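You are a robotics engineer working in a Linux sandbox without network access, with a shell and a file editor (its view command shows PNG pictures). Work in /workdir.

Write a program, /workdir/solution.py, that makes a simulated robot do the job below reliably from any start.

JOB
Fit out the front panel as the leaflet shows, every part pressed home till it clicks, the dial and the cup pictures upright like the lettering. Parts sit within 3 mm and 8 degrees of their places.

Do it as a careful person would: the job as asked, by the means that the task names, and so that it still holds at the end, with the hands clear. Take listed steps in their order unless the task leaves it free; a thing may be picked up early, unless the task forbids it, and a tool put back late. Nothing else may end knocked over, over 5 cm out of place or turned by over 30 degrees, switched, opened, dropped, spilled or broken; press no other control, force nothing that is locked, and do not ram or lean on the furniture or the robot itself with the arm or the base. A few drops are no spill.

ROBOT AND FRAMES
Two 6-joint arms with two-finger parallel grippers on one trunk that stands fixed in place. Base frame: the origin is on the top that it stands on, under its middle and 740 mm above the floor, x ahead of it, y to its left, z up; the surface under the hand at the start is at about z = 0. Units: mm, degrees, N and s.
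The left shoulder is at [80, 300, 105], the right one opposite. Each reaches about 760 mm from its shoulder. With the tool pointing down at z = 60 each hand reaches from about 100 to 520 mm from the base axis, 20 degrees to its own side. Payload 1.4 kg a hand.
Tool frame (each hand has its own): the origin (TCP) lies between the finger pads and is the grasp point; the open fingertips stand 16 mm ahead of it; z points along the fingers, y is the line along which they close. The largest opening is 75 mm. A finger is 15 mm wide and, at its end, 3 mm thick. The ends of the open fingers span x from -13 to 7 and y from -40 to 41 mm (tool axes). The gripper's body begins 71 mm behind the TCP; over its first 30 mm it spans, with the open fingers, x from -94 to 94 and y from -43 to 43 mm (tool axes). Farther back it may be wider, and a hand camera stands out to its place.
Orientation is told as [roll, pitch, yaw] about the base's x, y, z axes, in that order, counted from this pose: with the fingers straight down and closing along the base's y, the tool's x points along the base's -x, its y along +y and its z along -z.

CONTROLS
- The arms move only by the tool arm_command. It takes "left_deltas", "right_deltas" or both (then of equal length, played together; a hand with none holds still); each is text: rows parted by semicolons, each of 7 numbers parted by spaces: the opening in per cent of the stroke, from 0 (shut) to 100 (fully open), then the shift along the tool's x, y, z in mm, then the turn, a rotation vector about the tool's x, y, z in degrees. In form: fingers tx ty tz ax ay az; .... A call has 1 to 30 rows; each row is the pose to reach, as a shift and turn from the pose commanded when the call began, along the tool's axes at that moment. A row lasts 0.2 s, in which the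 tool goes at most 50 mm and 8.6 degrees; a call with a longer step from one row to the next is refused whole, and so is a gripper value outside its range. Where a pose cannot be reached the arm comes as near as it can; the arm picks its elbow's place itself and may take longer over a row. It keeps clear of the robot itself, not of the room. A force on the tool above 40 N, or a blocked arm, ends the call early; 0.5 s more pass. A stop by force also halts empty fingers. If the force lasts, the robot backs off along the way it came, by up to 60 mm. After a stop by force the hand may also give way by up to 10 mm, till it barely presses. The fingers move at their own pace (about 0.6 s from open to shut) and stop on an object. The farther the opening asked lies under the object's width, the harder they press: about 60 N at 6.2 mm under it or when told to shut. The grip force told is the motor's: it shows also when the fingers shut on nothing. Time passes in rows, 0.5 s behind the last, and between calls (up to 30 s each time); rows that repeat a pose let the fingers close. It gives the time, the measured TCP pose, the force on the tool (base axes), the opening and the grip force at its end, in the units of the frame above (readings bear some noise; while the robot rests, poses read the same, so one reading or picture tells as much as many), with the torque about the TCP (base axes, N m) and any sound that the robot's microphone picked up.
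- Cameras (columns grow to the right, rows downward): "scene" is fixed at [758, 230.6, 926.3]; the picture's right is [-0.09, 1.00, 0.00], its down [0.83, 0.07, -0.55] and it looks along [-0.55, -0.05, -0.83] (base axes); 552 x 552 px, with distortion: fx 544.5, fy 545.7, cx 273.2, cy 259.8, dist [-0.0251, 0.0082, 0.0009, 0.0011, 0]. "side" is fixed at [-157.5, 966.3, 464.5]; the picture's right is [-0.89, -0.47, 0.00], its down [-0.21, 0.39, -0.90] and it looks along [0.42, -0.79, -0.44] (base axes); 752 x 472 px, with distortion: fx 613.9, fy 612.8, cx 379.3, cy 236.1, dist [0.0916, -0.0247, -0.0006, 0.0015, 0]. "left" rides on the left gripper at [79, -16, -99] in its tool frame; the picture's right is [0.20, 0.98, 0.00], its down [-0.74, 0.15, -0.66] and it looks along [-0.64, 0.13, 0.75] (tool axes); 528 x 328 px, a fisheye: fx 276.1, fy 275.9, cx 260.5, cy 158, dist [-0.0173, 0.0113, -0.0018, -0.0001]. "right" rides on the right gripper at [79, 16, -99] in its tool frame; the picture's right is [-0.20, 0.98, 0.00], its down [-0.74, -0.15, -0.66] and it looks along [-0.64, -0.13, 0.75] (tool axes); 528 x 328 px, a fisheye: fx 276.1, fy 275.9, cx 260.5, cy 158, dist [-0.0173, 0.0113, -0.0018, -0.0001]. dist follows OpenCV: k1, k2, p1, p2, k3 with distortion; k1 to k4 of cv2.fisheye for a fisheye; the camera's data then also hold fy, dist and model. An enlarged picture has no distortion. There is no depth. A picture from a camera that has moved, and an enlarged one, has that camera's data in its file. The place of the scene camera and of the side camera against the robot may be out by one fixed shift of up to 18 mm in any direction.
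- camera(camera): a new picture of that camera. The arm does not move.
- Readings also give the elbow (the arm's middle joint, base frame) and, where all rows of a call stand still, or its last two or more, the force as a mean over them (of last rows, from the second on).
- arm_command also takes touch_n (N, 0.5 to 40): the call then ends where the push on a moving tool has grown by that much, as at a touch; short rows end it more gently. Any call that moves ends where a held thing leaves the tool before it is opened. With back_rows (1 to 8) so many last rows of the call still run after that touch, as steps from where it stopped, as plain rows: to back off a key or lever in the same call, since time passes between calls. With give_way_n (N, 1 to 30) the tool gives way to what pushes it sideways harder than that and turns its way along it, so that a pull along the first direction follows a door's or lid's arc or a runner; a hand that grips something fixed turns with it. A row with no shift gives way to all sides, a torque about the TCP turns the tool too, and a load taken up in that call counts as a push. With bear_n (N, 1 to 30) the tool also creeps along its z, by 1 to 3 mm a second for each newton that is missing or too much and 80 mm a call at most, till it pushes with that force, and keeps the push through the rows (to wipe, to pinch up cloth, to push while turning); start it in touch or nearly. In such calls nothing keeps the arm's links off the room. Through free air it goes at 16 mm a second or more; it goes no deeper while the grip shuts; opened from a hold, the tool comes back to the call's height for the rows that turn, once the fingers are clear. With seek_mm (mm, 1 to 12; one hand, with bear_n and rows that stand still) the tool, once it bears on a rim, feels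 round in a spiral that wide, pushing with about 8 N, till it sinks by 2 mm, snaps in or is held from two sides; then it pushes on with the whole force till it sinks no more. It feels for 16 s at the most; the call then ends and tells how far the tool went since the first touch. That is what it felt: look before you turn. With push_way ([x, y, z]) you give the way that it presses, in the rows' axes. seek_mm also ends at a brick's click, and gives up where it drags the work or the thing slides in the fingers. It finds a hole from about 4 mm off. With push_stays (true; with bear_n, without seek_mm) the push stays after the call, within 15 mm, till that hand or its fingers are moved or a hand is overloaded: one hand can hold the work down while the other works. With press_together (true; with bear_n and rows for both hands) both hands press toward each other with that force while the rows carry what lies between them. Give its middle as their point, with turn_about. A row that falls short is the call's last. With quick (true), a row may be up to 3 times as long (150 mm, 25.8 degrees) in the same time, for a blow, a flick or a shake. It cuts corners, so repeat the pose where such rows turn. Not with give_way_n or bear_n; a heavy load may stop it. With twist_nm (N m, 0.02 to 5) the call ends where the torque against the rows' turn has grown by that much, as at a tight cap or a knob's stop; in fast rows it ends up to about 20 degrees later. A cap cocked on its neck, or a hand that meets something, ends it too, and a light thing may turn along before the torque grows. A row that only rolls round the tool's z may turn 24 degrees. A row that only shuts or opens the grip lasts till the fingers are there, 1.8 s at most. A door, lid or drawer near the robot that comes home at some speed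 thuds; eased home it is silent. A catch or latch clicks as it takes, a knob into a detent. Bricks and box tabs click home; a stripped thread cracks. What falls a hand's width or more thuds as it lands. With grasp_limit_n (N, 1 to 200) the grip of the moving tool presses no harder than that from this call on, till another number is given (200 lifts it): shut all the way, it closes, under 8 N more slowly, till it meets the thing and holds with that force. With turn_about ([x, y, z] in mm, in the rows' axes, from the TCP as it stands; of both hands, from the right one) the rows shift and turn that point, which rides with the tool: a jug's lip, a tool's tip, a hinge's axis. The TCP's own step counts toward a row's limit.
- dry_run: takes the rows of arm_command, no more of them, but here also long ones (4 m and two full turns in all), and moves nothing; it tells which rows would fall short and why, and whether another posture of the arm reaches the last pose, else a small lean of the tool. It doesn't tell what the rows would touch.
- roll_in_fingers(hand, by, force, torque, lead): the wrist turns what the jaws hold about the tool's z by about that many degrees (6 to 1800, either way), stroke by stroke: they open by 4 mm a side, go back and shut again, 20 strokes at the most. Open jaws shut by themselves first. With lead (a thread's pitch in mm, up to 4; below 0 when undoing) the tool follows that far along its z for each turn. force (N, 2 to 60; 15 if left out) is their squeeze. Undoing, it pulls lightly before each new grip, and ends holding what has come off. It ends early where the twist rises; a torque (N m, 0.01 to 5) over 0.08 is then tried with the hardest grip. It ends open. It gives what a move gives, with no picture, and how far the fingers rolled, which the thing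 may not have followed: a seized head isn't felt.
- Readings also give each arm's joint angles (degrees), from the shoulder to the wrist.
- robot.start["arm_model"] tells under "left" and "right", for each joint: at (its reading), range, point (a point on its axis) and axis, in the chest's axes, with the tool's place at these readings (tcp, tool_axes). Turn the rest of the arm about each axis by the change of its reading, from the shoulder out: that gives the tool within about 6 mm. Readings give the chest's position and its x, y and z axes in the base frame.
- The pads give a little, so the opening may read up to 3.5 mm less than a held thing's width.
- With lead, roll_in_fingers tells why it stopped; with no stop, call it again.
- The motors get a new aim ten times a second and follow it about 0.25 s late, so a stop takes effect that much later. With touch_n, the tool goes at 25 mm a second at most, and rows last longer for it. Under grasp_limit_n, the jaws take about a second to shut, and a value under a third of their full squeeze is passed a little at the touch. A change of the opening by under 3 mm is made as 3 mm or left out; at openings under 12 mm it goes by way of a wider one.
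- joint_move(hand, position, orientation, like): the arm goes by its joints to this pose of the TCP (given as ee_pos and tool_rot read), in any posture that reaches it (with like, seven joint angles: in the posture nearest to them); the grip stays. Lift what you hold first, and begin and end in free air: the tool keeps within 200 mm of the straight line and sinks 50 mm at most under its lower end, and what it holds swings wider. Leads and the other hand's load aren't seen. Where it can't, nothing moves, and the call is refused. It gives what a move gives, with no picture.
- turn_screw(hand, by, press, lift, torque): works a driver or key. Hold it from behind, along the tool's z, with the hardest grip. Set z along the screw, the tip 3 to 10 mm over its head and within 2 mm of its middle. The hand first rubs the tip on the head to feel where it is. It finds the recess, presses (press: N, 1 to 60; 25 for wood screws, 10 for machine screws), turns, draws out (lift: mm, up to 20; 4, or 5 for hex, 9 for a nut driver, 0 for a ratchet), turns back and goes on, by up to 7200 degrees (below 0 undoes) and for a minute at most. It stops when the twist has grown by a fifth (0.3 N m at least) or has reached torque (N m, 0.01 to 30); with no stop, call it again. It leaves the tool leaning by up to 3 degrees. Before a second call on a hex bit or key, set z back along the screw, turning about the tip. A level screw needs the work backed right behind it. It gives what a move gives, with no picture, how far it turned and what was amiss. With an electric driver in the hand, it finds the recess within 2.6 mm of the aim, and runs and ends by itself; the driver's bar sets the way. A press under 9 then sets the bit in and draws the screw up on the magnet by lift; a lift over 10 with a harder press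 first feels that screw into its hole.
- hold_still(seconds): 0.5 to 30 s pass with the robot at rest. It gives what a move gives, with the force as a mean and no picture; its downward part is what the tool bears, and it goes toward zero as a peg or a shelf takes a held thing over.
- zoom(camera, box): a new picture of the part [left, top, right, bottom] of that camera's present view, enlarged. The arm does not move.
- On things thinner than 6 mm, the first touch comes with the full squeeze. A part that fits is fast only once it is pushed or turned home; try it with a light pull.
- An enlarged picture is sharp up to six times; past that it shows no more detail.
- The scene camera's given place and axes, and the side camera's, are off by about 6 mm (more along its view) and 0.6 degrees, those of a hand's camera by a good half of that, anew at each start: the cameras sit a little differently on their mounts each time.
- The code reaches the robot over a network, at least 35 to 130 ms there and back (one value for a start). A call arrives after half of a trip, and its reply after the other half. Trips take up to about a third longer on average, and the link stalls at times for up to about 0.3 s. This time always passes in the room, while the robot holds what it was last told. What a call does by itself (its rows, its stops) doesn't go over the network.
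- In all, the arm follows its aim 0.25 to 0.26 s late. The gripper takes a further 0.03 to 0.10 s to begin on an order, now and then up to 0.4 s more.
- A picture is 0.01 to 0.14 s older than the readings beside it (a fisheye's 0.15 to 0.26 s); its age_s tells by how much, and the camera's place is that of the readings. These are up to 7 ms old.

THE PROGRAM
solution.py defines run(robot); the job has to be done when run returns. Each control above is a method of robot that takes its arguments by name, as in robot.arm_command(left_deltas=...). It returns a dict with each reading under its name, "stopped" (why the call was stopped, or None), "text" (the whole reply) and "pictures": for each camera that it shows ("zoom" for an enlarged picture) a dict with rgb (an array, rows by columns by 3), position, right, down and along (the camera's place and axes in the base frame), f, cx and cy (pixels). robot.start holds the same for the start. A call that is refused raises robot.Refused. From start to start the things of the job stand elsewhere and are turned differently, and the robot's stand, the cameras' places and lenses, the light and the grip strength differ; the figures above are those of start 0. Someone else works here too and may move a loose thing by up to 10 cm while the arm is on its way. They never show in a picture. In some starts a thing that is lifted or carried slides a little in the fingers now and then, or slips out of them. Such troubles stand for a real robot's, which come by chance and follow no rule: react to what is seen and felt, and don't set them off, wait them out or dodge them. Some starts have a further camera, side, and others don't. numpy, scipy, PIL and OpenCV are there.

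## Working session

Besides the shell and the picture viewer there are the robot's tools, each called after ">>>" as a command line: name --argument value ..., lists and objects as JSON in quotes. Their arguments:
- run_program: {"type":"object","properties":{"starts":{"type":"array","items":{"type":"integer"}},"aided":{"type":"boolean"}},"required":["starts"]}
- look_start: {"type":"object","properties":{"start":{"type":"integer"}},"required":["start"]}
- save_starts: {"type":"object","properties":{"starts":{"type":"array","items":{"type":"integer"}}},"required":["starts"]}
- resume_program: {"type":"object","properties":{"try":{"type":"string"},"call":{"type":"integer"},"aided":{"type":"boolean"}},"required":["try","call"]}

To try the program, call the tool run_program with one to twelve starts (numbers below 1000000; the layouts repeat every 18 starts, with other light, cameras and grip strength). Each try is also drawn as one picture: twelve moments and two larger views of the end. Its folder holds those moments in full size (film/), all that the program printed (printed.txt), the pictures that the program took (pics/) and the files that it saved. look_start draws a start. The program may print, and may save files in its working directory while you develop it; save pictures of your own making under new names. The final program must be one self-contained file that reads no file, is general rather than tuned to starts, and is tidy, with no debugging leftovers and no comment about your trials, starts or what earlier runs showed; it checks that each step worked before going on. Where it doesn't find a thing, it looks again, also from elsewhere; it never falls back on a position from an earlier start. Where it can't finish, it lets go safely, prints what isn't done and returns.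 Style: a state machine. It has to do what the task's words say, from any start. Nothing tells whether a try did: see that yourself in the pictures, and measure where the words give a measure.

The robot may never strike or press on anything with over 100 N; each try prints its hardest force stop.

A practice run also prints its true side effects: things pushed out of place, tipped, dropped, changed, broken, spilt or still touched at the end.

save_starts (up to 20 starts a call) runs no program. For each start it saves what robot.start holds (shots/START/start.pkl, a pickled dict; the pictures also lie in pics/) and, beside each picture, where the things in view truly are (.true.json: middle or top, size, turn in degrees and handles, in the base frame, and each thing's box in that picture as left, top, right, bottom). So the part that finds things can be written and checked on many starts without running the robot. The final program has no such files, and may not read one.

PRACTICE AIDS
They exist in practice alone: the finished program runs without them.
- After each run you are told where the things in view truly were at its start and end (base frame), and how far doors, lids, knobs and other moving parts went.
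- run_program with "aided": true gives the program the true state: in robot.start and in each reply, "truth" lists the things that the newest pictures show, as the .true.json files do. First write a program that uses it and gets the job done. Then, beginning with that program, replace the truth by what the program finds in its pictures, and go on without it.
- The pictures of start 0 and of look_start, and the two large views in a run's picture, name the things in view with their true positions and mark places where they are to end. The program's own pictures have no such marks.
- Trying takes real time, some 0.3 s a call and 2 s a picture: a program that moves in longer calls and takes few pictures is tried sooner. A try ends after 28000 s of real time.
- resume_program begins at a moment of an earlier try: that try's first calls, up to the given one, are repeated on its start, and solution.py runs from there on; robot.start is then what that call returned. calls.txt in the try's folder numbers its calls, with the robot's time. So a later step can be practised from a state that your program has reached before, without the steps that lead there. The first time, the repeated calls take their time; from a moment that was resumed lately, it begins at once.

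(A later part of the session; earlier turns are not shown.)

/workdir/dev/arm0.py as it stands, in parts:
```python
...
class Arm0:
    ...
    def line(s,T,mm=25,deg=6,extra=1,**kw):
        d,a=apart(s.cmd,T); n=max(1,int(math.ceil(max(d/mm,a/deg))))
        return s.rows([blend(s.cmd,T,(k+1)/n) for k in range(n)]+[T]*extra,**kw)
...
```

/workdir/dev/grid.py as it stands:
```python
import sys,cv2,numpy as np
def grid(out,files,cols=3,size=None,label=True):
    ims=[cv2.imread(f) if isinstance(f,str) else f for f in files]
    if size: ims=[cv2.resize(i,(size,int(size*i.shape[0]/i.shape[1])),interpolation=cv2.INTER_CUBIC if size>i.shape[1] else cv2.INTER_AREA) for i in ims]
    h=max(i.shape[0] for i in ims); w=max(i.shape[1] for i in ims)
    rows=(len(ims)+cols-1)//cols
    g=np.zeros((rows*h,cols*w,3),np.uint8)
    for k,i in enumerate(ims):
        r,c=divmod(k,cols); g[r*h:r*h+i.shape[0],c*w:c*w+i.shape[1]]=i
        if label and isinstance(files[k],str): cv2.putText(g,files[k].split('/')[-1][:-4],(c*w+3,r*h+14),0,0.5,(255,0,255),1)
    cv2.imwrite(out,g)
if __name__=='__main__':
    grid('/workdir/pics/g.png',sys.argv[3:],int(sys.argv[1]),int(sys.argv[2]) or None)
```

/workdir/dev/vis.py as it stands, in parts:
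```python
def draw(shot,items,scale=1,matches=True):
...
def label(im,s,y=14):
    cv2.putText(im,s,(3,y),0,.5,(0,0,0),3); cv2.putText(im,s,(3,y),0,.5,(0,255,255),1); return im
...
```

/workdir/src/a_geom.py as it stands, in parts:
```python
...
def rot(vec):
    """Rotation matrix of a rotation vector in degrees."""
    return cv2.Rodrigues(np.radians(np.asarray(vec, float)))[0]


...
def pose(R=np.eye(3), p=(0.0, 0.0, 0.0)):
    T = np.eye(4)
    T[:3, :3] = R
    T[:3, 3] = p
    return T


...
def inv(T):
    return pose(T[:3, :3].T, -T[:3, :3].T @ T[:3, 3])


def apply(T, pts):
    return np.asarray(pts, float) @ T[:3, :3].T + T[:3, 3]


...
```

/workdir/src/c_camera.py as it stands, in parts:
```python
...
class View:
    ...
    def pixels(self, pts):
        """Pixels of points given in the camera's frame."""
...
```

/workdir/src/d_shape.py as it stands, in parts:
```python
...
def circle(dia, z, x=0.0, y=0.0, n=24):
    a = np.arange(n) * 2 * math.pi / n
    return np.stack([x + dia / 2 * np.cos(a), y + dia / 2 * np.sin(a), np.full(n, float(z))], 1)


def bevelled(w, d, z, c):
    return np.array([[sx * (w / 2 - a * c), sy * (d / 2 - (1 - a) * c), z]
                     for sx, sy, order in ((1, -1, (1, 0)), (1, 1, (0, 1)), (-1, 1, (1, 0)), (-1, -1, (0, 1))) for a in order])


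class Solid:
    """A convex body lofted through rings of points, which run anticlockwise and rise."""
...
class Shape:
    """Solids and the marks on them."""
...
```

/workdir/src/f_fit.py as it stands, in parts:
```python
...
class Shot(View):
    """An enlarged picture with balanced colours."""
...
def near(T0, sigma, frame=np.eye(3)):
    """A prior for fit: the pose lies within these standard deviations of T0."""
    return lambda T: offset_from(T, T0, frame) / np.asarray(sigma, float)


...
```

```bash
cd /workdir && cat dev/lib.py dev/vis.py dev/cal_panel.py dev/an_err.py dev/arm0.py dev/x3.py dev/build.py; ls runs/* | head -80; ls start0/pics
```

```text
import glob as _g, pickle, json, os, sys, time
for _f in sorted(_g.glob('/workdir/src/*.py')):
    exec(compile(open(_f).read(),_f,'exec'))
sys.path.insert(0,'/workdir/dev')
from grid import grid
np.set_printoptions(precision=2,suppress=True,linewidth=170)
exec(open('/workdir/dev/vis.py').read())
def draw(shot,items,scale=1,matches=True):
    im=cv2.resize(shot.rgb[:,:,::-1],None,fx=scale,fy=scale,interpolation=cv2.INTER_CUBIC).copy()
    for it in items:
        shape,T=it[:2]; col=it[2] if len(it)>2 else (255,0,255)
        d=max(60,np.linalg.norm(T[:3,3]) if shape.radius<100 else 150)
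        e,s=shape.outline(inv(T)[:3,3],4*d/shot.f[0]/scale); P=apply(T,shape.on_edges(e,s)[0]); P=P[P[:,2]>10]
        for u in (shot.pixels(P)+0.5)*scale-0.5:
            if abs(u).max()<3000: cv2.circle(im,(int(round(u[0]*16)),int(round(u[1]*16))),10,col,-1,cv2.LINE_AA,4)
    return im
def label(im,s,y=14):
    cv2.putText(im,s,(3,y),0,.5,(0,0,0),3); cv2.putText(im,s,(3,y),0,.5,(0,255,255),1); return im
def calibrate(build,P,names,obs,prior_sig=3.0,reaches=(5,3,2),step=2.0,rounds=3,screens=None,verbose=True):
    """obs: list of dict(shots,T,prior); adjusts the params P[names] and the poses."""
    P=dict(P); P0=dict(P)
    for it in range(rounds):
        shape=build(P); H=np.zeros((len(names),)*2); g=np.zeros(len(names)); sup=[]
        alt=[build({**P,n:P[n]+0.01}) for n in names]
        for o in obs:
            f=Fit(o['shots'],shape,o['T'],o['prior'],reaches,step,o.get('screens',())); o['T']=f.T; o['fit']=f; sup.append(f.support)
            if f.support<0.3: continue
            R=[];J=[];W=[];K=[]
            for m in f.matches:
                r,j=m.residuals(f.T); R.append(r);J.append(j);W.append(m.weight/(1+(r/1.0)**2)**2)
                K.append(np.array([(((m.shot.pixels(apply(f.T,a.on_edges(m.edge,m.share)[0]))-m.target)*m.normal).sum(1)-r)/0.01 for a in alt]).T)
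            r,J,W,K=map(np.concatenate,(R,J,W,K))
            p=o['prior'](f.T); Jp=np.array([(o['prior'](nudged(f.T,.01*e))-p)/.01 for e in np.eye(6)]).T
            A=J.T@(J*W[:,None])+Jp.T@Jp+1e-6*np.eye(6); B=J.T@(K*W[:,None]); Ai=np.linalg.inv(A)
            H+=K.T@(K*W[:,None])-B.T@Ai@B; g+=K.T@(W*r)-B.T@Ai@(J.T@(W*r)+Jp.T@p)
        H+=np.eye(len(names))/prior_sig**2; g+=np.array([P[n]-P0[n] for n in names])/prior_sig**2
        d=-np.linalg.solve(H,g)
        for n,x in zip(names,d): P[n]+=x
        if verbose: print('support',round(np.mean(sup),3),'maxstep',round(abs(d).max(),2))
    sd=np.sqrt(np.diag(np.linalg.inv(H)))
    print(' '.join(f'{n}={P[n]:.2f}({s:.2f})' for n,s in zip(names,sd)))
    return P
exec(open('/workdir/dev/lib.py').read())
P=dict(H=30,bx=-5,bw=164,bd=36,bh=6,pitch=31,dot=6,dz=0.5,gx=-125,gd=48.5,lx=100,ly=22,ld=14,rx=142,rw=24.5,rd=32.5,sx=190,hex=22,hh=4,sd=7,sh=24,W=440,D=110)
def build(P):
    g=type('G',(),P); S=[Solid('steel',[rect(g.W,g.D,-g.H),rect(g.W,g.D,0)],False)]
    M=[Mark('steel',rect(g.W,g.D,0)),Mark('steel',circle(g.gd,0,g.gx)[::-1],near_side=True),Mark('steel',rect(g.rw,g.rd,0,g.rx)[::-1],near_side=True)]
    for s in (-1,1):
        M.append(Mark('steel',circle(g.ld,0,g.lx,s*g.ly,16)[::-1],near_side=True))
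        S.append(Solid('gold',[circle(g.hex,0,s*g.sx,0,6),circle(g.hex,g.hh,s*g.sx,0,6)]))
        S.append(Solid('steel',[circle(g.sd,g.hh,s*g.sx,0,8),circle(g.sd,g.sh,s*g.sx,0,8)],False))
        S.append(Solid('black',[rect(g.bw,g.bd/2-10.5,z,g.bx,s*(g.bd/2+10.5)/2) for z in (0,g.bh)],False))
    for k in range(5): M.append(Mark('gold',circle(g.dot,g.dz,g.bx+(k-2)*g.pitch,0,12)))
    for k in range(6): S.append(Solid('black',[rect(8,21,z,g.bx+(k-2.5)*g.pitch) for z in (0,g.bh)],False))
    sh=Shape(S+[Solid('black',[rect(g.bw,g.bd,0,g.bx),rect(g.bw,g.bd,g.bh,g.bx)])],M); sh.solids=S
    return sh
if __name__=='__main__':
  shape=build(P); obs=[]; rng=np.random.default_rng(0)
  for s in (10,14):
    D=pickle.load(open(f'/workdir/runs/007_start{s}/data.pkl','rb')); t=[t for t in D['truth'] if t['name']=='front panel'][0]
    Tp=pose(rot((0,0,t['yaw'])),[t['centre'][0],t['centre'][1],30])
    for o in D['out']:
        if o['name']!='panel': continue
        sh=Shot(o['pic']); T0=inv(sh.T)@Tp; pr=lambda T,T0=T0:offset_from(inv(T),inv(T0))/np.array([20,20,20,5,5,5.])
        best=None
        for k in range(12):
            T=pose(rot(rng.normal(0,2,3)*(k>0)),rng.normal(0,5,3)*(k>0))@T0
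            f=Fit([sh],shape,T,pr,(30,20,12,8,5,3),4.0)
            if best is None or f.support*f.count>best.support*best.count: best=f
        obs.append(dict(shots=[sh],T=best.T,prior=pr,o=o,start=s,Tp=Tp,fit=best))
  print([round(o['fit'].support,2) for o in obs])
  grid('/workdir/pics/g.png',[label(draw(o['shots'][0],[(shape,o['T'])]),'%.2f'%o['fit'].support) for o in obs[::7]][:12],4,480)
  pickle.dump([dict(T=o['T'],o=o['o'],start=o['start'],Tp=o['Tp']) for o in obs],open('/tmp/panel_obs.pkl','wb'))
exec(open('/workdir/dev/lib.py').read())
obs=pickle.load(open('/tmp/panel_obs3.pkl','rb'))
def mount0(h):
    s=1 if h=='right' else -1
    z=unit(np.array([-.6427,-s*.1331,.7544])); x=unit(np.array([-s*.2027,.9792,0])); return pose(orthonormal(np.array([x,np.cross(z,x),z]).T),[79.2,s*16.3,-99.8])
def torques(K,q):
    T,pts,axes=K.chain(q); com=[( (pts[1]+pts[2])/2,1.47,1),((pts[2]+pts[3])/2,.98,2),(pts[3],.47,3),(pts[4],.4,3),(apply(T,[-40,0,-105]),.9,5)]
    tau=np.zeros(6)
    for c,m,j in com:
        for k in range(j+1): tau[k]+=axes[k]@np.cross(c-pts[k],[0,0,-9.81*m])/1000
    return tau
if __name__=='__main__':
 for s in (10,14):
  D=pickle.load(open(f'/workdir/runs/007_start{s}/data.pkl','rb'))
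  for h in ('left','right'):
    K=Kinematics(D['model'][h],np.array([0,0,105.])); O=[o for o in obs if o['start']==s and o['o']['h']==h and o['sup']>0.6]
    Ms=[inv(o['o']['T'])@View(o['o']['pic']).T for o in O]
    print(s,h,len(O),'mount rot vs nominal',np.mean([rotvec(M[:3,:3]@mount0(h)[:3,:3].T) for M in Ms],0),np.std([rotvec(M[:3,:3]@mount0(h)[:3,:3].T) for M in Ms],0),np.mean([M[:3,3] for M in Ms],0),np.std([M[:3,3] for M in Ms],0))
    qs=[K.ik(o['o']['T']) for o in O]; taus=[torques(K,q) for q in qs]
    for mode in ('off','off+sag','off+sag+play'):
      def res(x,full=False):
        out=[];raw=[]
        for o,q,tau in zip(O,qs,taus):
            qt=q+x[:6]+('sag' in mode)*x[6:12]*tau+('play' in mode)*x[21:27]*np.tanh(tau/0.1)
            C=K.fk(qt)@nudged(mount0(h),x[12:18]); Tp=nudged(o['Tp'],np.array([x[18],x[19],0,0,0,x[20]]))
            Tm=inv(C)@Tp; D_=inv(o['T'])@Tm; d=np.concatenate([D_[:3,3],rotvec(D_[:3,:3])])
            tip=apply(inv(o['T'])@inv(mount0(h)),[0,0,0]); raw.append(np.concatenate([apply(D_,tip)-tip,d[3:]]))
            A=np.eye(6); A[:3,3:]=np.array([[0,-tip[2],tip[1]],[tip[2],0,-tip[0]],[-tip[1],tip[0],0]])*math.radians(1)
            cov=o['cov']+A@np.diag([.5,.5,.5,.15,.15,.15])**2@A.T
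            out.append(np.linalg.solve(np.linalg.cholesky(cov),d))
        if full: return np.array(raw)
        return np.concatenate(out+[x/np.array([3]*6+[3]*6+[3]*3+[.4]*3+[.4,.4,.4]+[1]*6)])
      r=optimize.least_squares(res,np.zeros(27),loss='soft_l1',f_scale=2); x=r.x
      print('  ',mode,'mad',np.median(np.abs(res(x,True)),0)*1.48,'off',x[:6],'sag',x[6:12] if 'sag' in mode else '','play',x[21:] if 'play' in mode else '','mount',x[12:18] if mode!='off' else '')
import pickle
class Arm0:
    def __init__(s,robot,h):
        s.r=robot; s.h=h; s.K=Kinematics(robot.start['arm_model'][h],np.array([0,0,105.])); s.grip=100; s.take(robot.start); s.cmd=s.T.copy()
        s.cam=View(robot.start['pictures'][h]); s.mount=inv(s.T)@s.cam.T
    def take(s,r):
        s.last=r; s.T=pose(from_rpy(r[s.h+'_tool_rot']),r[s.h+'_ee_pos']); s.F=np.array(r[s.h+'_contact_force']); s.w=r[s.h+'_grip_width']; return r
    def jm(s,T):
        s.take(s.r.joint_move(hand=s.h,position=[float(x) for x in T[:3,3]],orientation=to_rpy(T[:3,:3]))); s.cmd=T.copy(); return s.take(s.r.hold_still(seconds=0.6))
    def rows(s,Ts,grip=None,**kw):
        if grip is not None: s.grip=grip
        txt=[]
        for T in Ts:
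            D=inv(s.cmd)@T; txt.append(f'{s.grip:.1f} '+' '.join(f'{v:.3f}' for v in list(D[:3,3])+list(rotvec(D[:3,:3]))))
        s.cmd=Ts[-1].copy()
        return s.take(s.r.arm_command(**{s.h+'_deltas':'; '.join(txt)},**kw))
    def line(s,T,mm=25,deg=6,extra=1,**kw):
        d,a=apart(s.cmd,T); n=max(1,int(math.ceil(max(d/mm,a/deg))))
        return s.rows([blend(s.cmd,T,(k+1)/n) for k in range(n)]+[T]*extra,**kw)
    def zoom(s,box): return s.r.zoom(camera=s.h,box=[int(round(x)) for x in box])['pictures']['zoom']
    def zoom_at(s,p,size):
        pc=apply(inv(s.T@s.mount),p); c=s.cam.pixels(pc); k=size/2*s.cam.f[0]/np.linalg.norm(pc)
        return s.zoom([max(0,c[0]-k),max(0,c[1]-k),min(528,c[0]+k),min(328,c[1]+k)])
def get_truth(robot):
    T=list(robot.start['truth'])
    return T
def run(robot):
    out=[]; truth=get_truth(robot); rng=np.random.default_rng(1)
    A={h:Arm0(robot,h) for h in ('left','right')}
    pan=[t for t in truth if t['name']=='front panel'][0]; Tp=pose(rot((0,0,pan['yaw'])),[pan['centre'][0],pan['centre'][1],0])
    for h,s in (('left',1),('right',-1)):
        a=A[h]; a.jm(a.K.fk(np.array([s*70,-10,88,100,0,0.])))
    for h,s in (('left',1),('right',-1)):
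        a=A[h]
        for g in (100,60,30,0,100):
            a.rows([a.cmd]*4,grip=g)
            out.append(dict(h=h,name='fingers',w=a.w,T=a.T,pic=a.zoom([130,68,390,328])))
            if g in (30,0): out.append(dict(h=h,name='fingers',w=a.w,T=a.T,pic=a.zoom([200,90,320,210])))
        for c in ('scene','side'):
            v=View(robot.start['pictures'][c])
            a.jm(pose(from_rpy([0,0,0]),[330,s*270,130]))
            for yaw in (0,-90,90):
                a.jm(pose(from_rpy([0,0,yaw]),[330,s*270,130]))
                p=apply(a.T,[-20,0,-90]); u=v.project(p); k=170*v.f[0]/np.linalg.norm(v.T[:3,3]-p)
                if v.inside(u) and h=='left': out.append(dict(h=h,name='gripper',cam=c,T=a.T,pic=robot.zoom(camera=c,box=[int(max(0,u[0]-k)),int(max(0,u[1]-k)),int(min(v.w,u[0]+k)),int(min(v.h,u[1]+k))])['pictures']['zoom']))
        n=0
        while n<22:
            p=apply(Tp,[rng.uniform(-200,200),rng.uniform(-20,20),rng.uniform(85,130)])
            R=rot((0,0,rng.uniform(-180,180)))@TOOL_DOWN; R=R@rot((rng.uniform(-15,15),rng.uniform(-45,10),0))
            T=pose(R,p); q=a.K.ik(T,5)
            if q is None or (T@a.mount)[2,3]<130: continue
            try:
                a.jm(a.K.fk(np.array([a.K.ik(a.T)[0],5,75,100,0,a.K.ik(a.T)[5]])))
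                a.jm(T)
            except robot.Refused as e: print(e); continue
            n+=1
            out.append(dict(h=h,name='panel',T=a.T,q=a.K.from_reading(a.last[h+'_joint angles']),qc=q,pic=a.zoom([110,0,410,300])))
        a.jm(a.K.fk(np.array([a.K.ik(a.T)[0],5,75,100,0,0])))
        for t in truth:
            if not any(k in t['name'] for k in ('cap','gauge','lens','rocker','knob')): continue
            p=np.array(t['centre']); d=p-a.K.base; az=math.degrees(math.atan2(d[1],d[0]))
            if (p[1]>0)!=(s>0): continue
            for tilt in (0,15,30,45):
                R=rot((0,0,az))@rot((0,-tilt,0))@TOOL_DOWN; T=pose(R,p)@shift(0,0,-60)
                if a.K.ik(T,3) is not None: break
            else: continue
            a.jm(a.K.fk(np.array([az,5,75,100,0,0])));a.jm(T)
            out.append(dict(h=h,name=t['name'],truth=t,T=a.T,pic=a.zoom_at(p,110)))
            a.jm(a.K.fk(np.array([az,5,75,100,0,0])))
        a.jm(a.K.fk(np.array([s*70,-10,88,100,0,0.])))
    pickle.dump(dict(out=out,truth=truth,mount={h:A[h].mount for h in A},model=robot.start['arm_model']),open('data.pkl','wb'))
import sys,glob
# usage: build.py [main file] ; concatenates src/*.py (+ experiment main)
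parts=sys.argv[1:] 
if len(parts)==0: files=sorted(glob.glob('/workdir/src/*.py'))
else:
    upto=parts[0]; files=[f for f in sorted(glob.glob('/workdir/src/*.py')) if f.split('/')[-1][0]<=upto]+parts[1:]
open('/workdir/solution.py','w').write('\n'.join(open(f).read().rstrip('\n')+'\n\n' for f in files).rstrip('\n')+'\n')
runs/002_start13:
calls.txt
caps.png
film
film.png
leaf.png
leaf2.png
leaf3.png
leaf4.png
leaf5.png
lens.png
pan1.png
pan2.png
pan3.png
pics
printed.txt
rock.png
solution.py

runs/003_start13:
pics

runs/004_start13:
calls.txt
film
film.png
pics
printed.txt
solution.py

runs/005_start13:
calls.txt
film
film.png
pics
printed.txt
solution.py

runs/006_start2:
calls.txt
data.pkl
film
film.png
pics
printed.txt
solution.py

runs/006_start7:
calls.txt
data.pkl
film
film.png
pics
printed.txt
solution.py

runs/006_start9:
calls.txt
data.pkl
film
film.png
pics
printed.txt
solution.py

runs/007_start10:
calls.txt
data.pkl
film
film.png
pics
printed.txt
solution.py

runs/007_start14:
calls.txt
data.pkl
film
film.png
pics
000_left.json
000_left.png
000_right.json
000_right.png
000_scene.json
000_scene.png
000_side.json
000_side.png
```

View /workdir/start0/pics/000_scene.png

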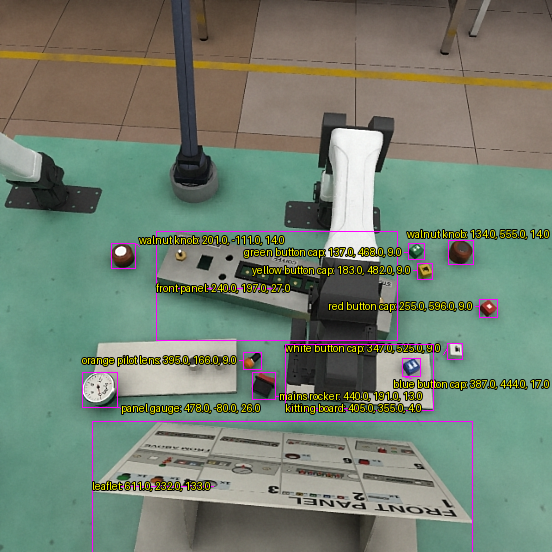

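```bash
cd /workdir && python3 dev/grid.py 3 600 runs/002_start13/leaf*.png runs/002_start13/pan1.png && python3 -c "
import json;print(json.dumps(json.load(open('shots/0/pics/000_scene.true.json')))[:3000])" 2>/dev/null || ls shots/0 shots/0/pics
```

```text
{"time_s": 0.0, "things": [{"name": "front panel", "centre": [240.0, 197.0, 27.0], "size": [440.0, 110.0, 54.0], "yaw": -100.0, "tilt": 0, "foot_top_z": [0.0, 54.0], "box": [156, 231, 397, 340]}, {"name": "white button cap", "centre": [347.0, 525.0, 9.0], "size": [22.0, 20.0, 17.0], "yaw": -179.0, "tilt": 0, "foot_top_z": [0.0, 17.0], "box": [447, 343, 462, 359]}, {"name": "yellow button cap", "centre": [183.0, 482.0, 9.0], "size": [22.0, 20.0, 17.0], "yaw": 22.0, "tilt": 0, "foot_top_z": [0.0, 17.0], "box": [417, 263, 432, 279]}, {"name": "green button cap", "centre": [137.0, 468.0, 9.0], "size": [22.0, 20.0, 17.0], "yaw": -48.0, "tilt": 0, "foot_top_z": [0.0, 17.0], "box": [408, 243, 424, 259]}, {"name": "blue button cap", "centre": [387.0, 444.0, 17.0], "size": [22.0, 20.0, 17.0], "yaw": -58.0, "tilt": 0, "foot_top_z": [8.0, 25.0], "box": [402, 358, 420, 376]}, {"name": "red button cap", "centre": [255.0, 596.0, 9.0], "size": [22.0, 20.0, 17.0], "yaw": -142.0, "tilt": 0, "foot_top_z": [0.0, 17.0], "box": [479, 299, 497, 317]}, {"name": "panel gauge", "centre": [478.0, -80.0, 26.0], "size": [54.0, 54.0, 35.0], "yaw": 160.0, "tilt": 0, "foot_top_z": [8.0, 43.0], "box": [82, 372, 117, 407]}, {"name": "green pilot lens", "centre": [418.0, 366.0, 16.0], "size": [18.0, 18.0, 34.0], "yaw": -168.0, "tilt": 81, "foot_top_z": [5.0, 28.0]}, {"name": "orange pilot lens", "centre": [395.0, 166.0, 9.0], "size": [18.0, 18.0, 34.0], "yaw": -135.0, "tilt": 81, "foot_top_z": [-6.0, 23.0], "box": [243, 352, 261, 369]}, {"name": "mains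 rocker", "centre": [440.0, 191.0, 13.0], "size": [27.0, 35.0, 33.0], "yaw": -20.0, "tilt": 82, "foot_top_z": [-3.0, 29.0], "box": [252, 372, 275, 399]}, {"name": "walnut knob", "centre": [134.0, 555.0, 14.0], "size": [42.0, 42.0, 28.0], "yaw": 31.0, "tilt": 0, "foot_top_z": [0.0, 28.0], "box": [448, 240, 473, 264]}, {"name": "walnut knob", "centre": [201.0, -111.0, 14.0], "size": [42.0, 42.0, 28.0], "yaw": 123.0, "tilt": 0, "foot_top_z": [0.0, 28.0], "box": [111, 243, 135, 268]}, {"name": "kitting board", "centre": [405.0, 355.0, 4.0], "size": [250.0, 100.0, 8.0], "yaw": -90.0, "tilt": 0, "foot_top_z": [0.0, 8.0], "box": [285, 344, 433, 410]}, {"name": "leaflet", "centre": [611.0, 232.0, 133.0], "size": [420.0, 193.0, 265.0], "yaw": -89.0, "tilt": 0, "foot_top_z": [0.0, 265.0], "box": [92, 421, 472, 555]}, {"name": "brass union nut", "centre": [584.0, -297.0, 12.0], "size": [23.0, 20.0, 15.0], "yaw": -91.0, "tilt": 0, "foot_top_z": [4.0, 19.0]}, {"name": "brass union nut", "centre": [584.0, -330.0, 12.0], "size": [23.0, 20.0, 15.0], "yaw": -15.0, "tilt": 0, "foot_top_z": [4.0, 19.0]}]}
```

View /workdir/pics/g.png

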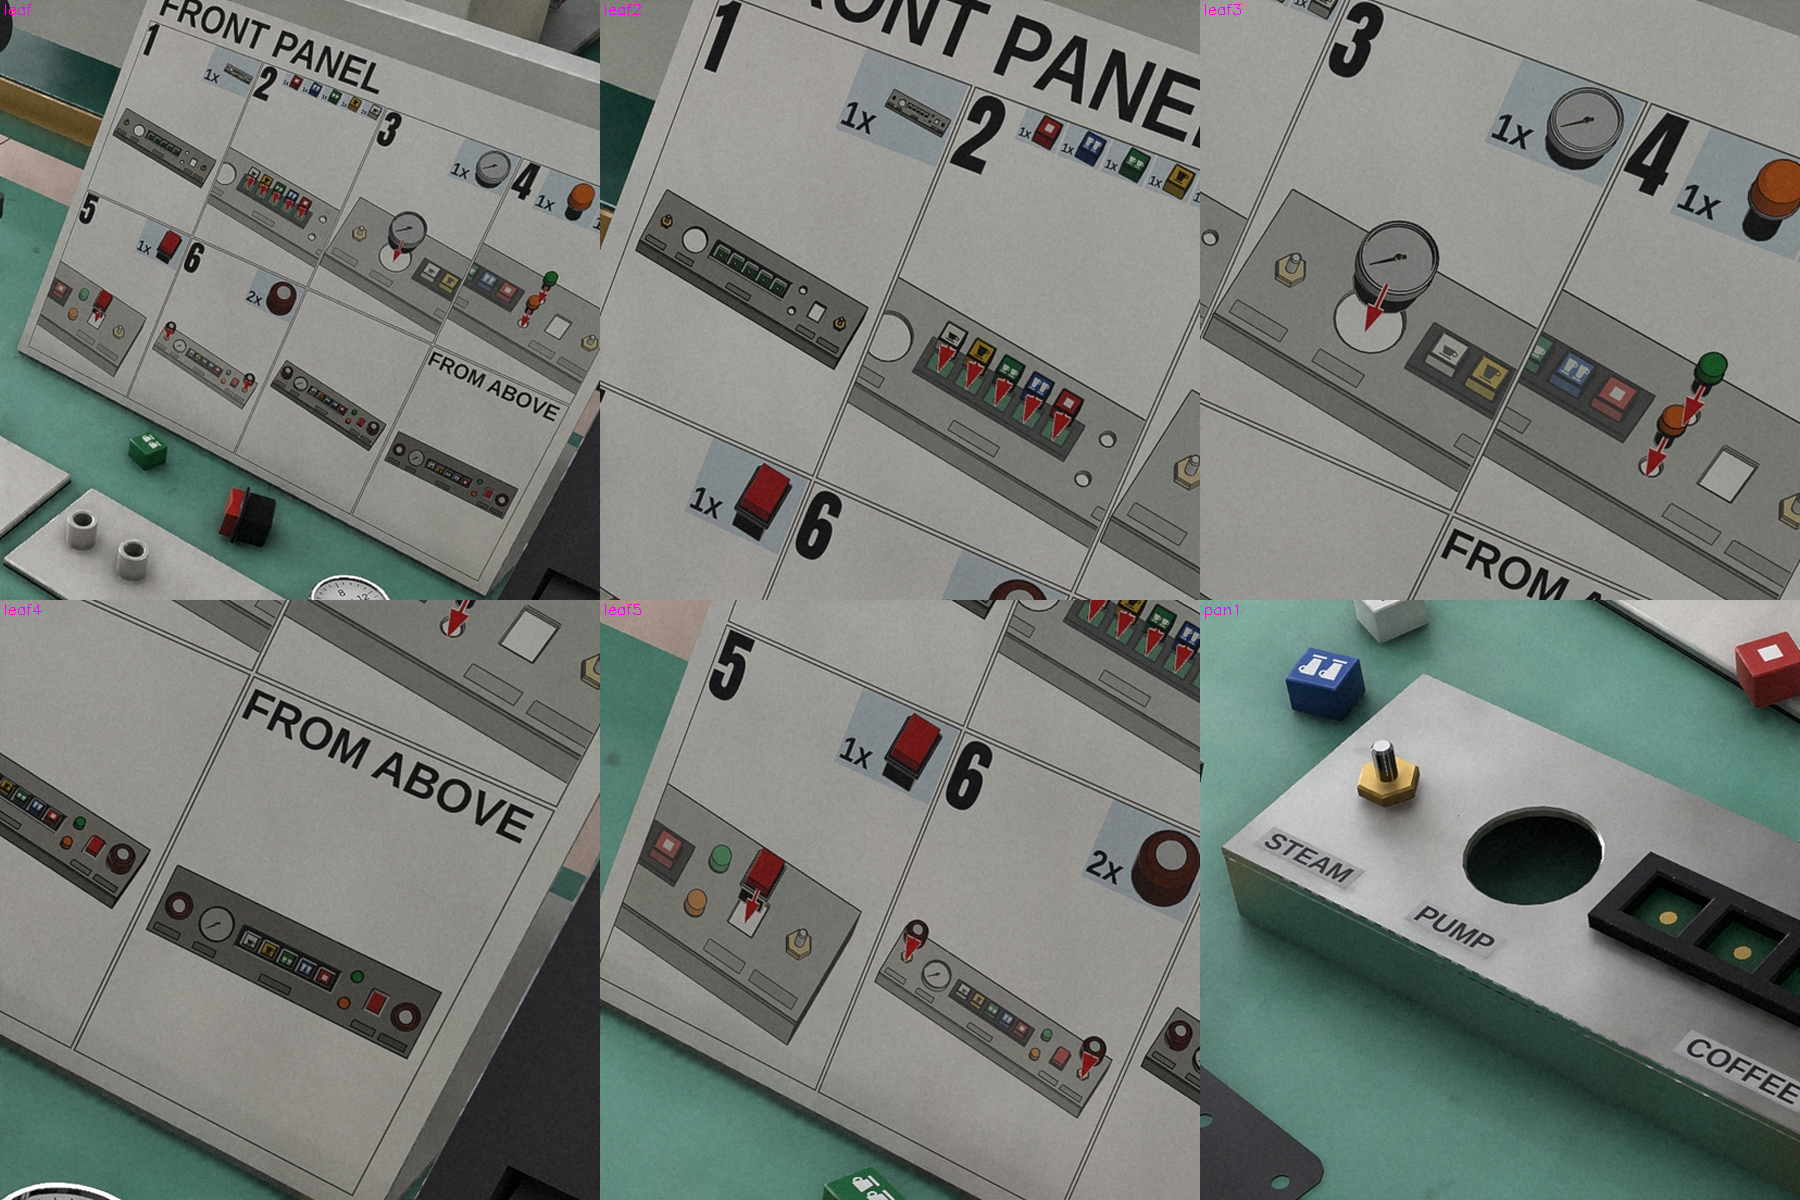

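```bash
cd /workdir && cat > /tmp/a.py <<'E'
exec(open('/workdir/dev/lib.py').read())
ims=[]
for s in (10,14):
    D=pickle.load(open(f'runs/007_start{s}/data.pkl','rb'))
    for o in D['out']:
        if 'truth' in o:
            t=o['truth']; ims.append(label(o['pic']['rgb'][:,:,::-1].copy(),f"{s} {t['name'][:12]} y{t['yaw']} t{t['tilt']}"))
grid('pics/g.png',ims,6,330)
print(len(ims))
E
python3 /tmp/a.py
```

```text
22
```

View /workdir/pics/g.png

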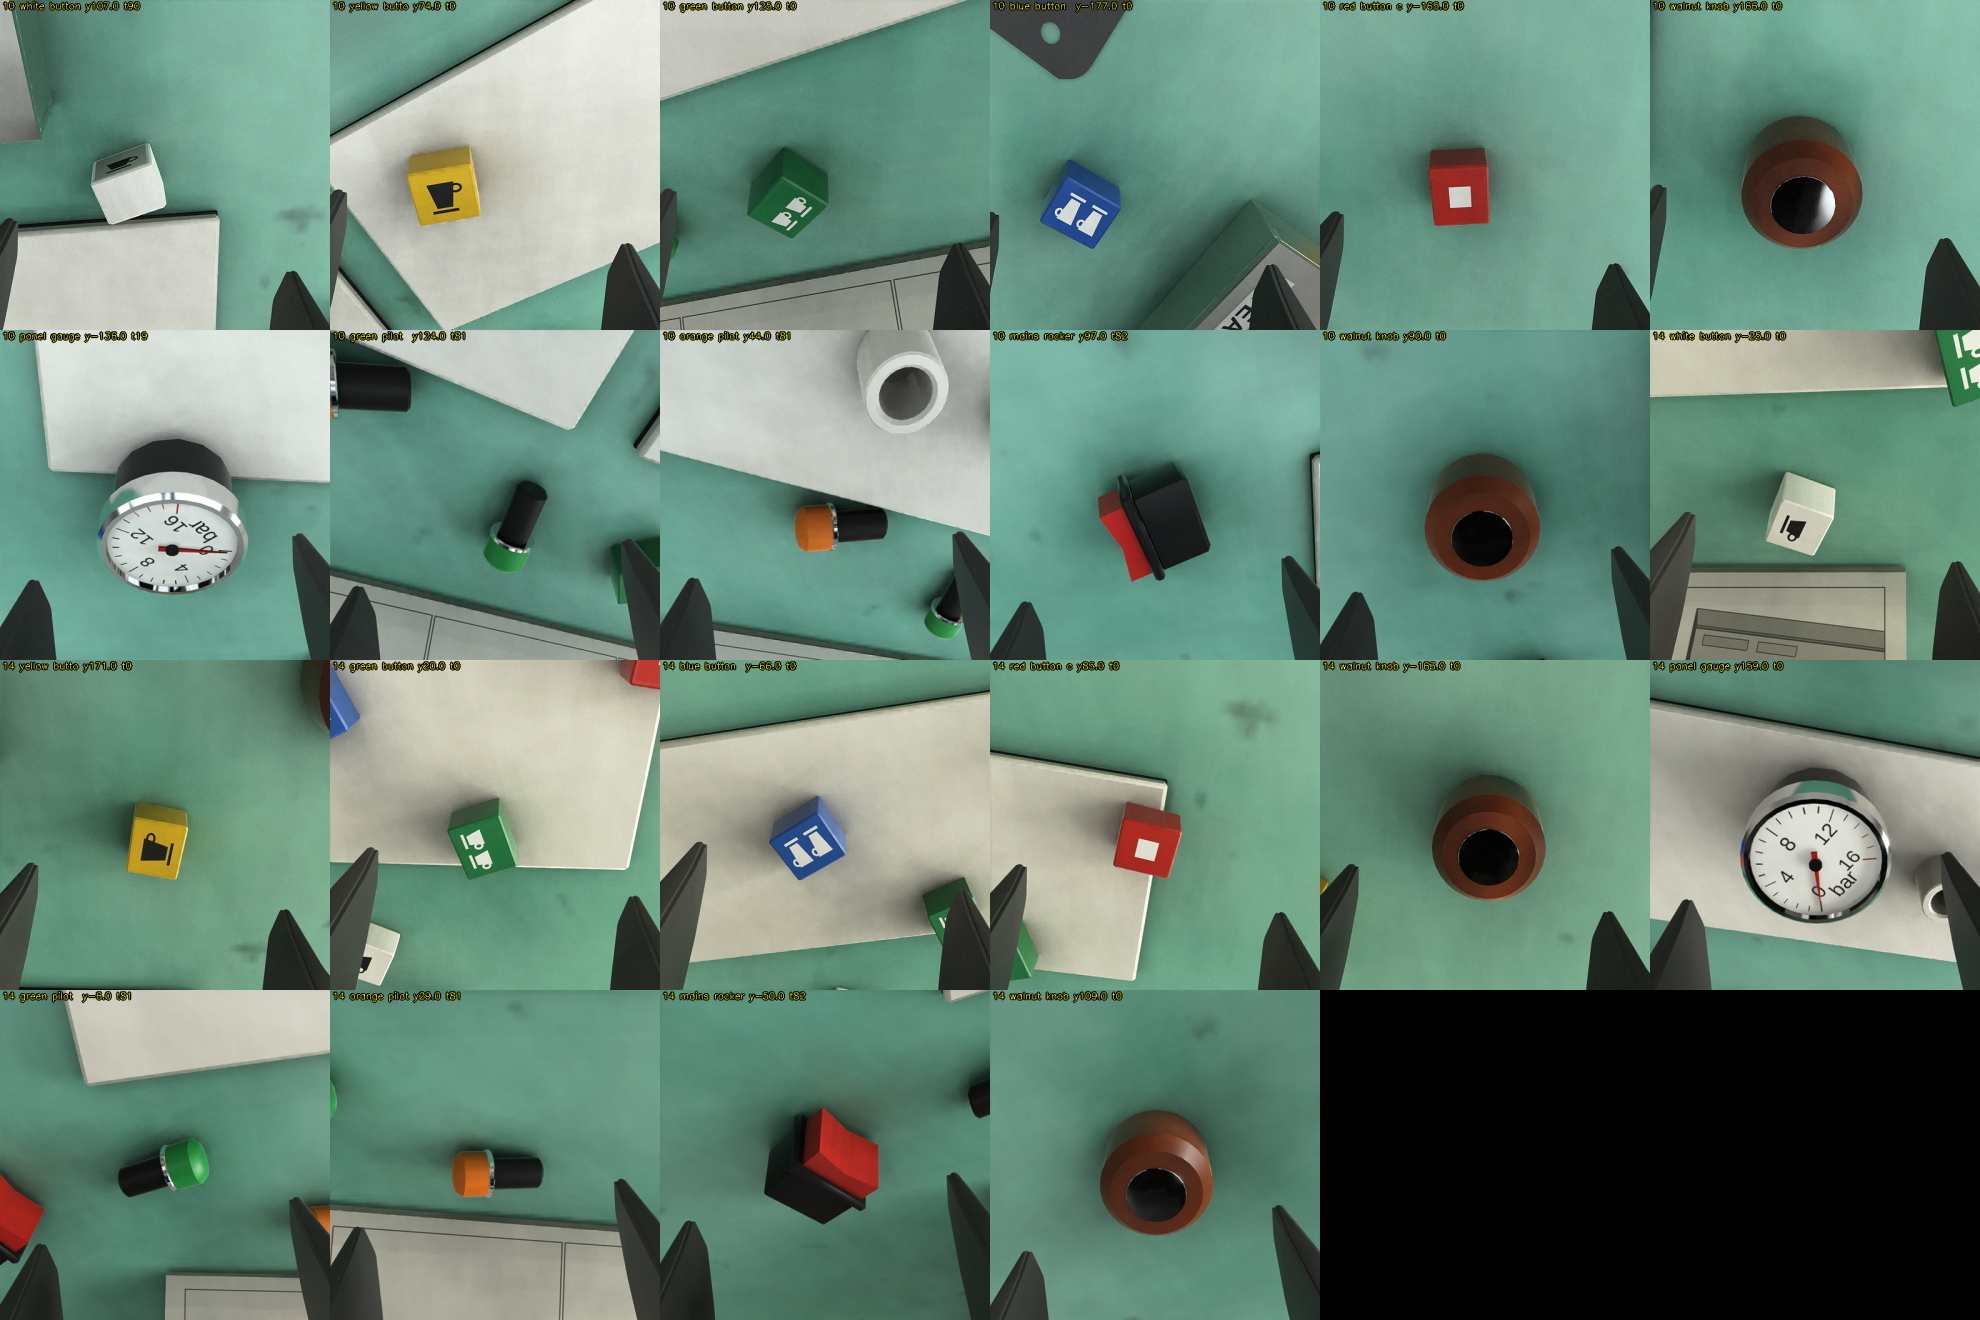

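```bash
cd /workdir && cat > dev/cal_caps.py <<'E'
exec(open('/workdir/dev/lib.py').read())
def build(P,tone='red'):
    g=type('G',(),P)
    return Shape([Solid(tone,[bevelled(g.w-2*g.c,g.d-2*g.c,-g.h/2,.01),bevelled(g.w,g.d,-g.h/2+g.c,g.c),bevelled(g.w,g.d,g.h/2-g.c,g.c),bevelled(g.w-2*g.c,g.d-2*g.c,g.h/2,.01)])])
P=dict(w=22,d=20,h=17,c=0.8)
def rectify(sh,T,z,w,d,k=14):
    xs=(np.arange(int(w*k))+.5)/k-w/2; ys=d/2-(np.arange(int(d*k))+.5)/k
    X,Y=np.meshgrid(xs,ys); uv=sh.pixels(apply(T,np.stack([X,Y,np.full_like(X,z)],-1))).astype(np.float32)
    return cv2.remap(sh.rgb[:,:,::-1].copy(),uv[...,0],uv[...,1],cv2.INTER_CUBIC)
def ruled(im,w,d,k=14,st=2):
    for x in range(-int(w/2)//st*st,int(w/2)+1,st):
        u=int((x+w/2)*k); cv2.line(im,(u,0),(u,8),(0,255,255),1); cv2.putText(im,str(x),(u-6,20),0,.33,(0,255,255),1)
        for y in range(-int(d/2)//st*st,int(d/2)+1,st): cv2.circle(im,(u,int((d/2-y)*k)),1,(255,0,255),-1)
    for y in range(-int(d/2)//st*st,int(d/2)+1,st):
        v=int((d/2-y)*k); cv2.putText(im,str(y),(0,v+3),0,.33,(0,255,255),1)
    return im
if __name__=='__main__':
  ims=[];ims2=[]; rng=np.random.default_rng(0); out=[]
  for s in (10,14):
    D=pickle.load(open(f'runs/007_start{s}/data.pkl','rb'))
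    for o in D['out']:
        if 'truth' in o and 'cap' in o['name'] and o['truth']['tilt']==0:
            t=o['truth']; tone=t['name'].split()[0]; sh=Shot(o['pic']); shape=build(P,tone)
            T0=inv(sh.T)@pose(rot((0,0,t['yaw'])),t['centre']); best=None
            for k in range(60):
                T=pose(np.eye(3),rng.normal(0,7,3)*[1,1,.5])@T0
                f=Fit([sh],shape,T,near(T0,[20,20,20,4,4,4]),(40,20,12,6,3),1.0)
                if best is None or f.support>best.support: best=f
                if best.support>.85: break
            ims.append(label(draw(sh,[(shape,best.T)]),'%.2f'%best.support)); ims2.append(ruled(rectify(sh,best.T,8.5,26,24,16),26,24,16))
            out.append(dict(pic=o['pic'],T=best.T,tone=tone,T0=T0))
  pickle.dump(out,open('/tmp/caps.pkl','wb'))
  grid('pics/g.png',ims2,5,416)
E
python3 dev/cal_caps.py
```

```text
(no output)
```

View /workdir/pics/g.png

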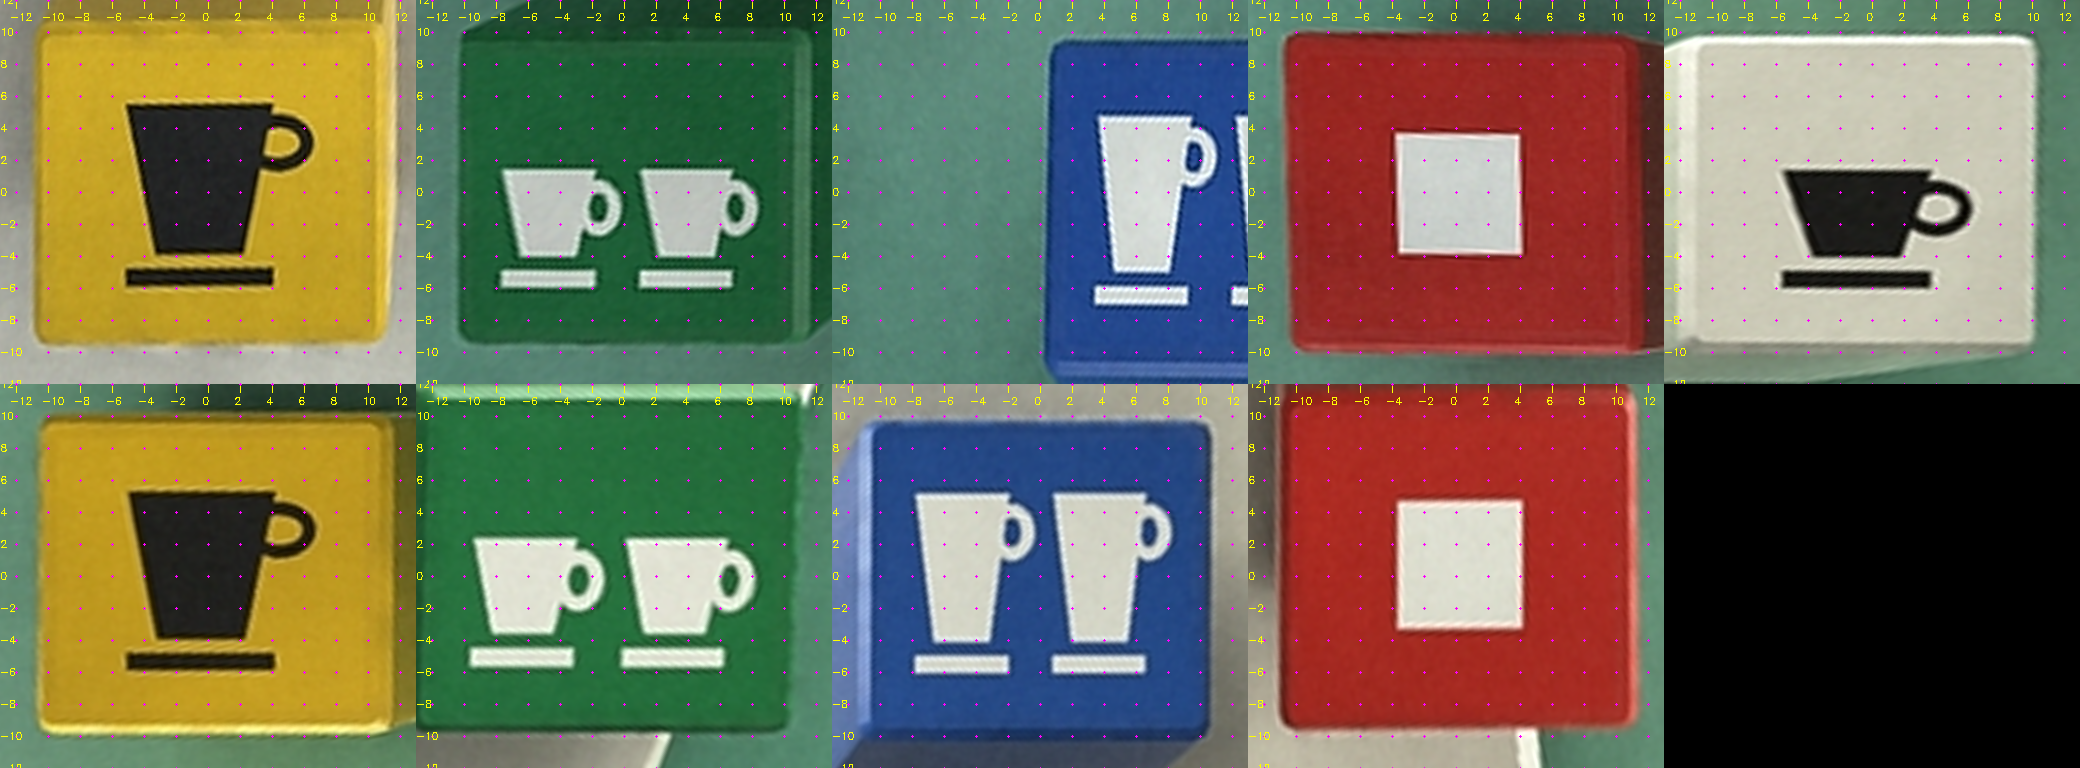

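```bash
cd /workdir && cat > /tmp/a.py <<'E'
exec(open('/workdir/dev/lib.py').read())
ims=[]
cen={(10,'green p'):(517,527),(10,'orange '):(841,527),(10,'mains r'):(1155,522),(10,'panel g'):(173,517),(14,'green p'):(165,1168),(14,'orange '):(497,1173),(14,'mains r'):(822,1165),(14,'panel g'):(1816,846)}
for s in (10,14):
    D=pickle.load(open(f'runs/007_start{s}/data.pkl','rb'))
    for o in D['out']:
        k=(s,o['name'][:7])
        if k in cen:
            u=np.array(cen[k])%330*528/330; r=140 if 'gauge' in o['name'] else 110 if 'rock' in o['name'] else 85
            im=cv2.getRectSubPix(o['pic']['rgb'][:,:,::-1].copy(),(2*r,2*r),tuple(map(float,u)))
            im=(255*(im/255.)**.65).astype(np.uint8)
            ims.append(cv2.resize(im,(480,480),interpolation=cv2.INTER_CUBIC))
grid('pics/g.png',ims,4,480)
E
python3 /tmp/a.py
```

```text
(no output)
```

View /workdir/pics/g.png

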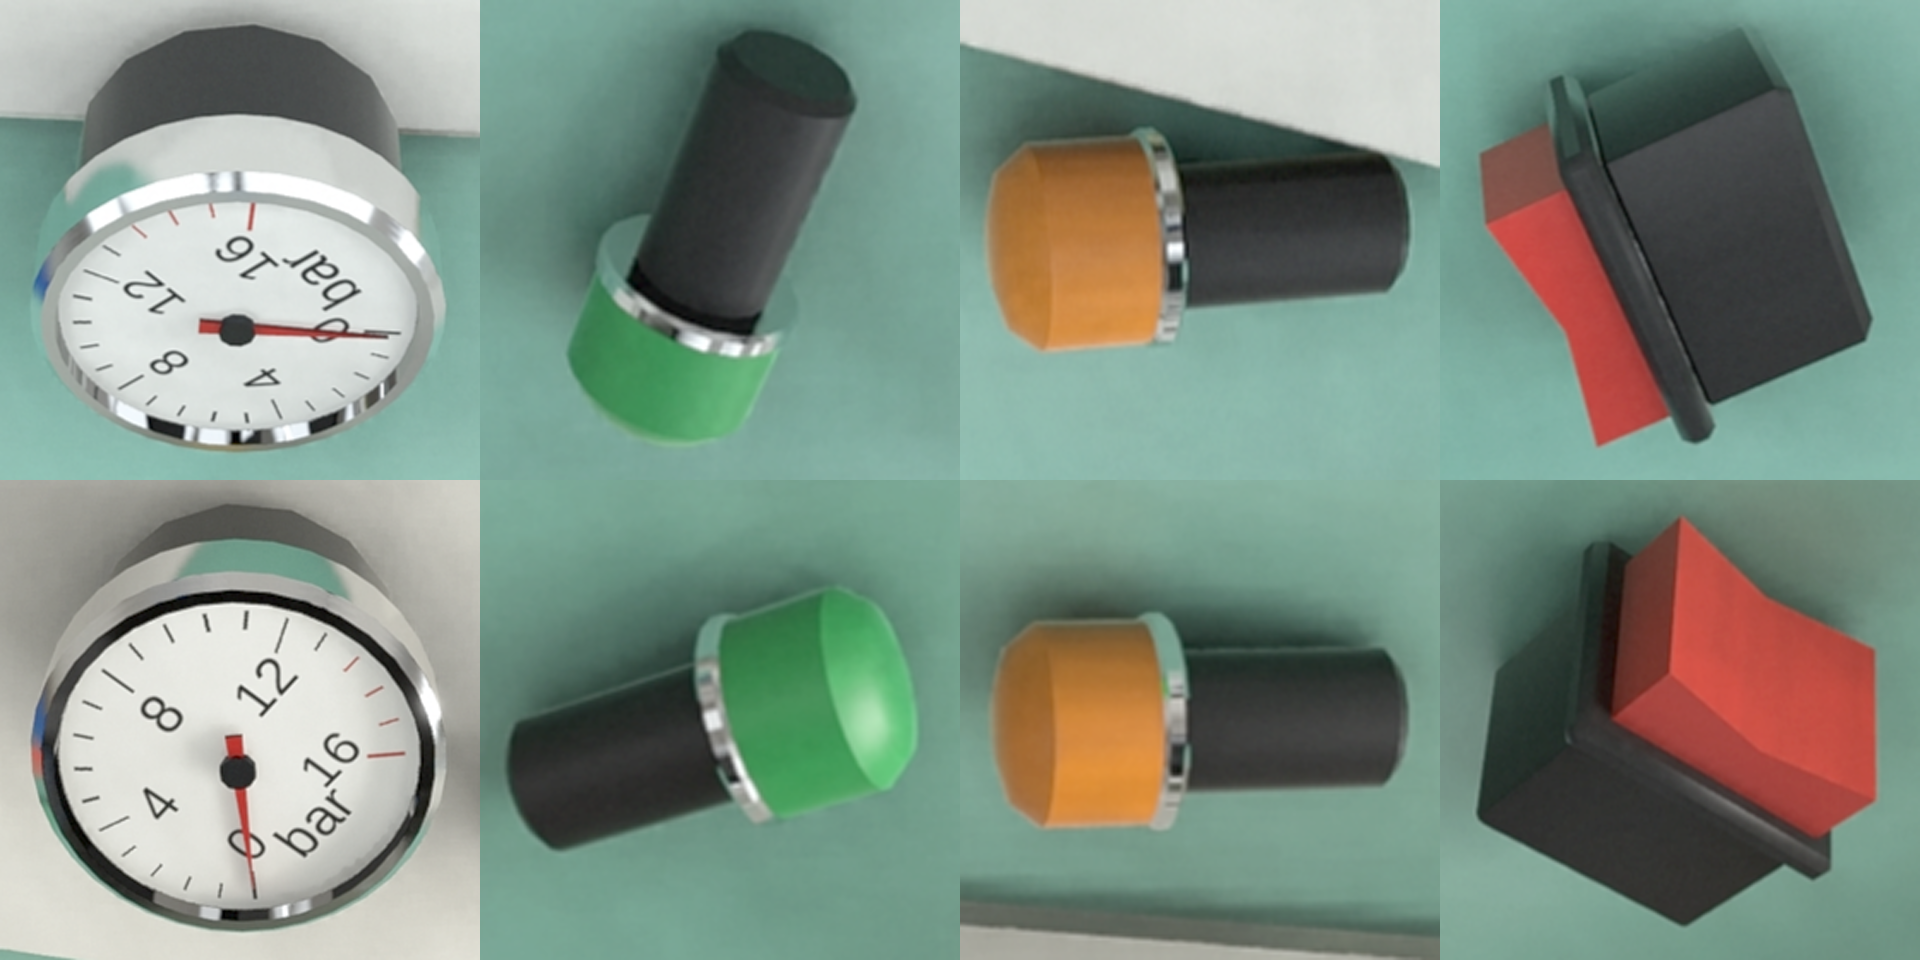

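```bash
cd /workdir && cat > /tmp/a.py <<'E'
exec(open('/workdir/dev/lib.py').read())
ims=[]
D=pickle.load(open(f'runs/007_start10/data.pkl','rb'))
for o in D['out']:
    if o['name']=='fingers' and o['h']=='right':
        im=o['pic']['rgb'][:,:,::-1]; im=(255*(im/255.)**.55).astype(np.uint8); ims.append(label(im.copy(),str(o['w'])))
ims=ims[:6]
for o in D['out']:
    if o['name']=='gripper': ims.append(o['pic']['rgb'][:,:,::-1])
grid('pics/g.png',ims,4,480)
E
python3 /tmp/a.py
```

```text
(no output)
```

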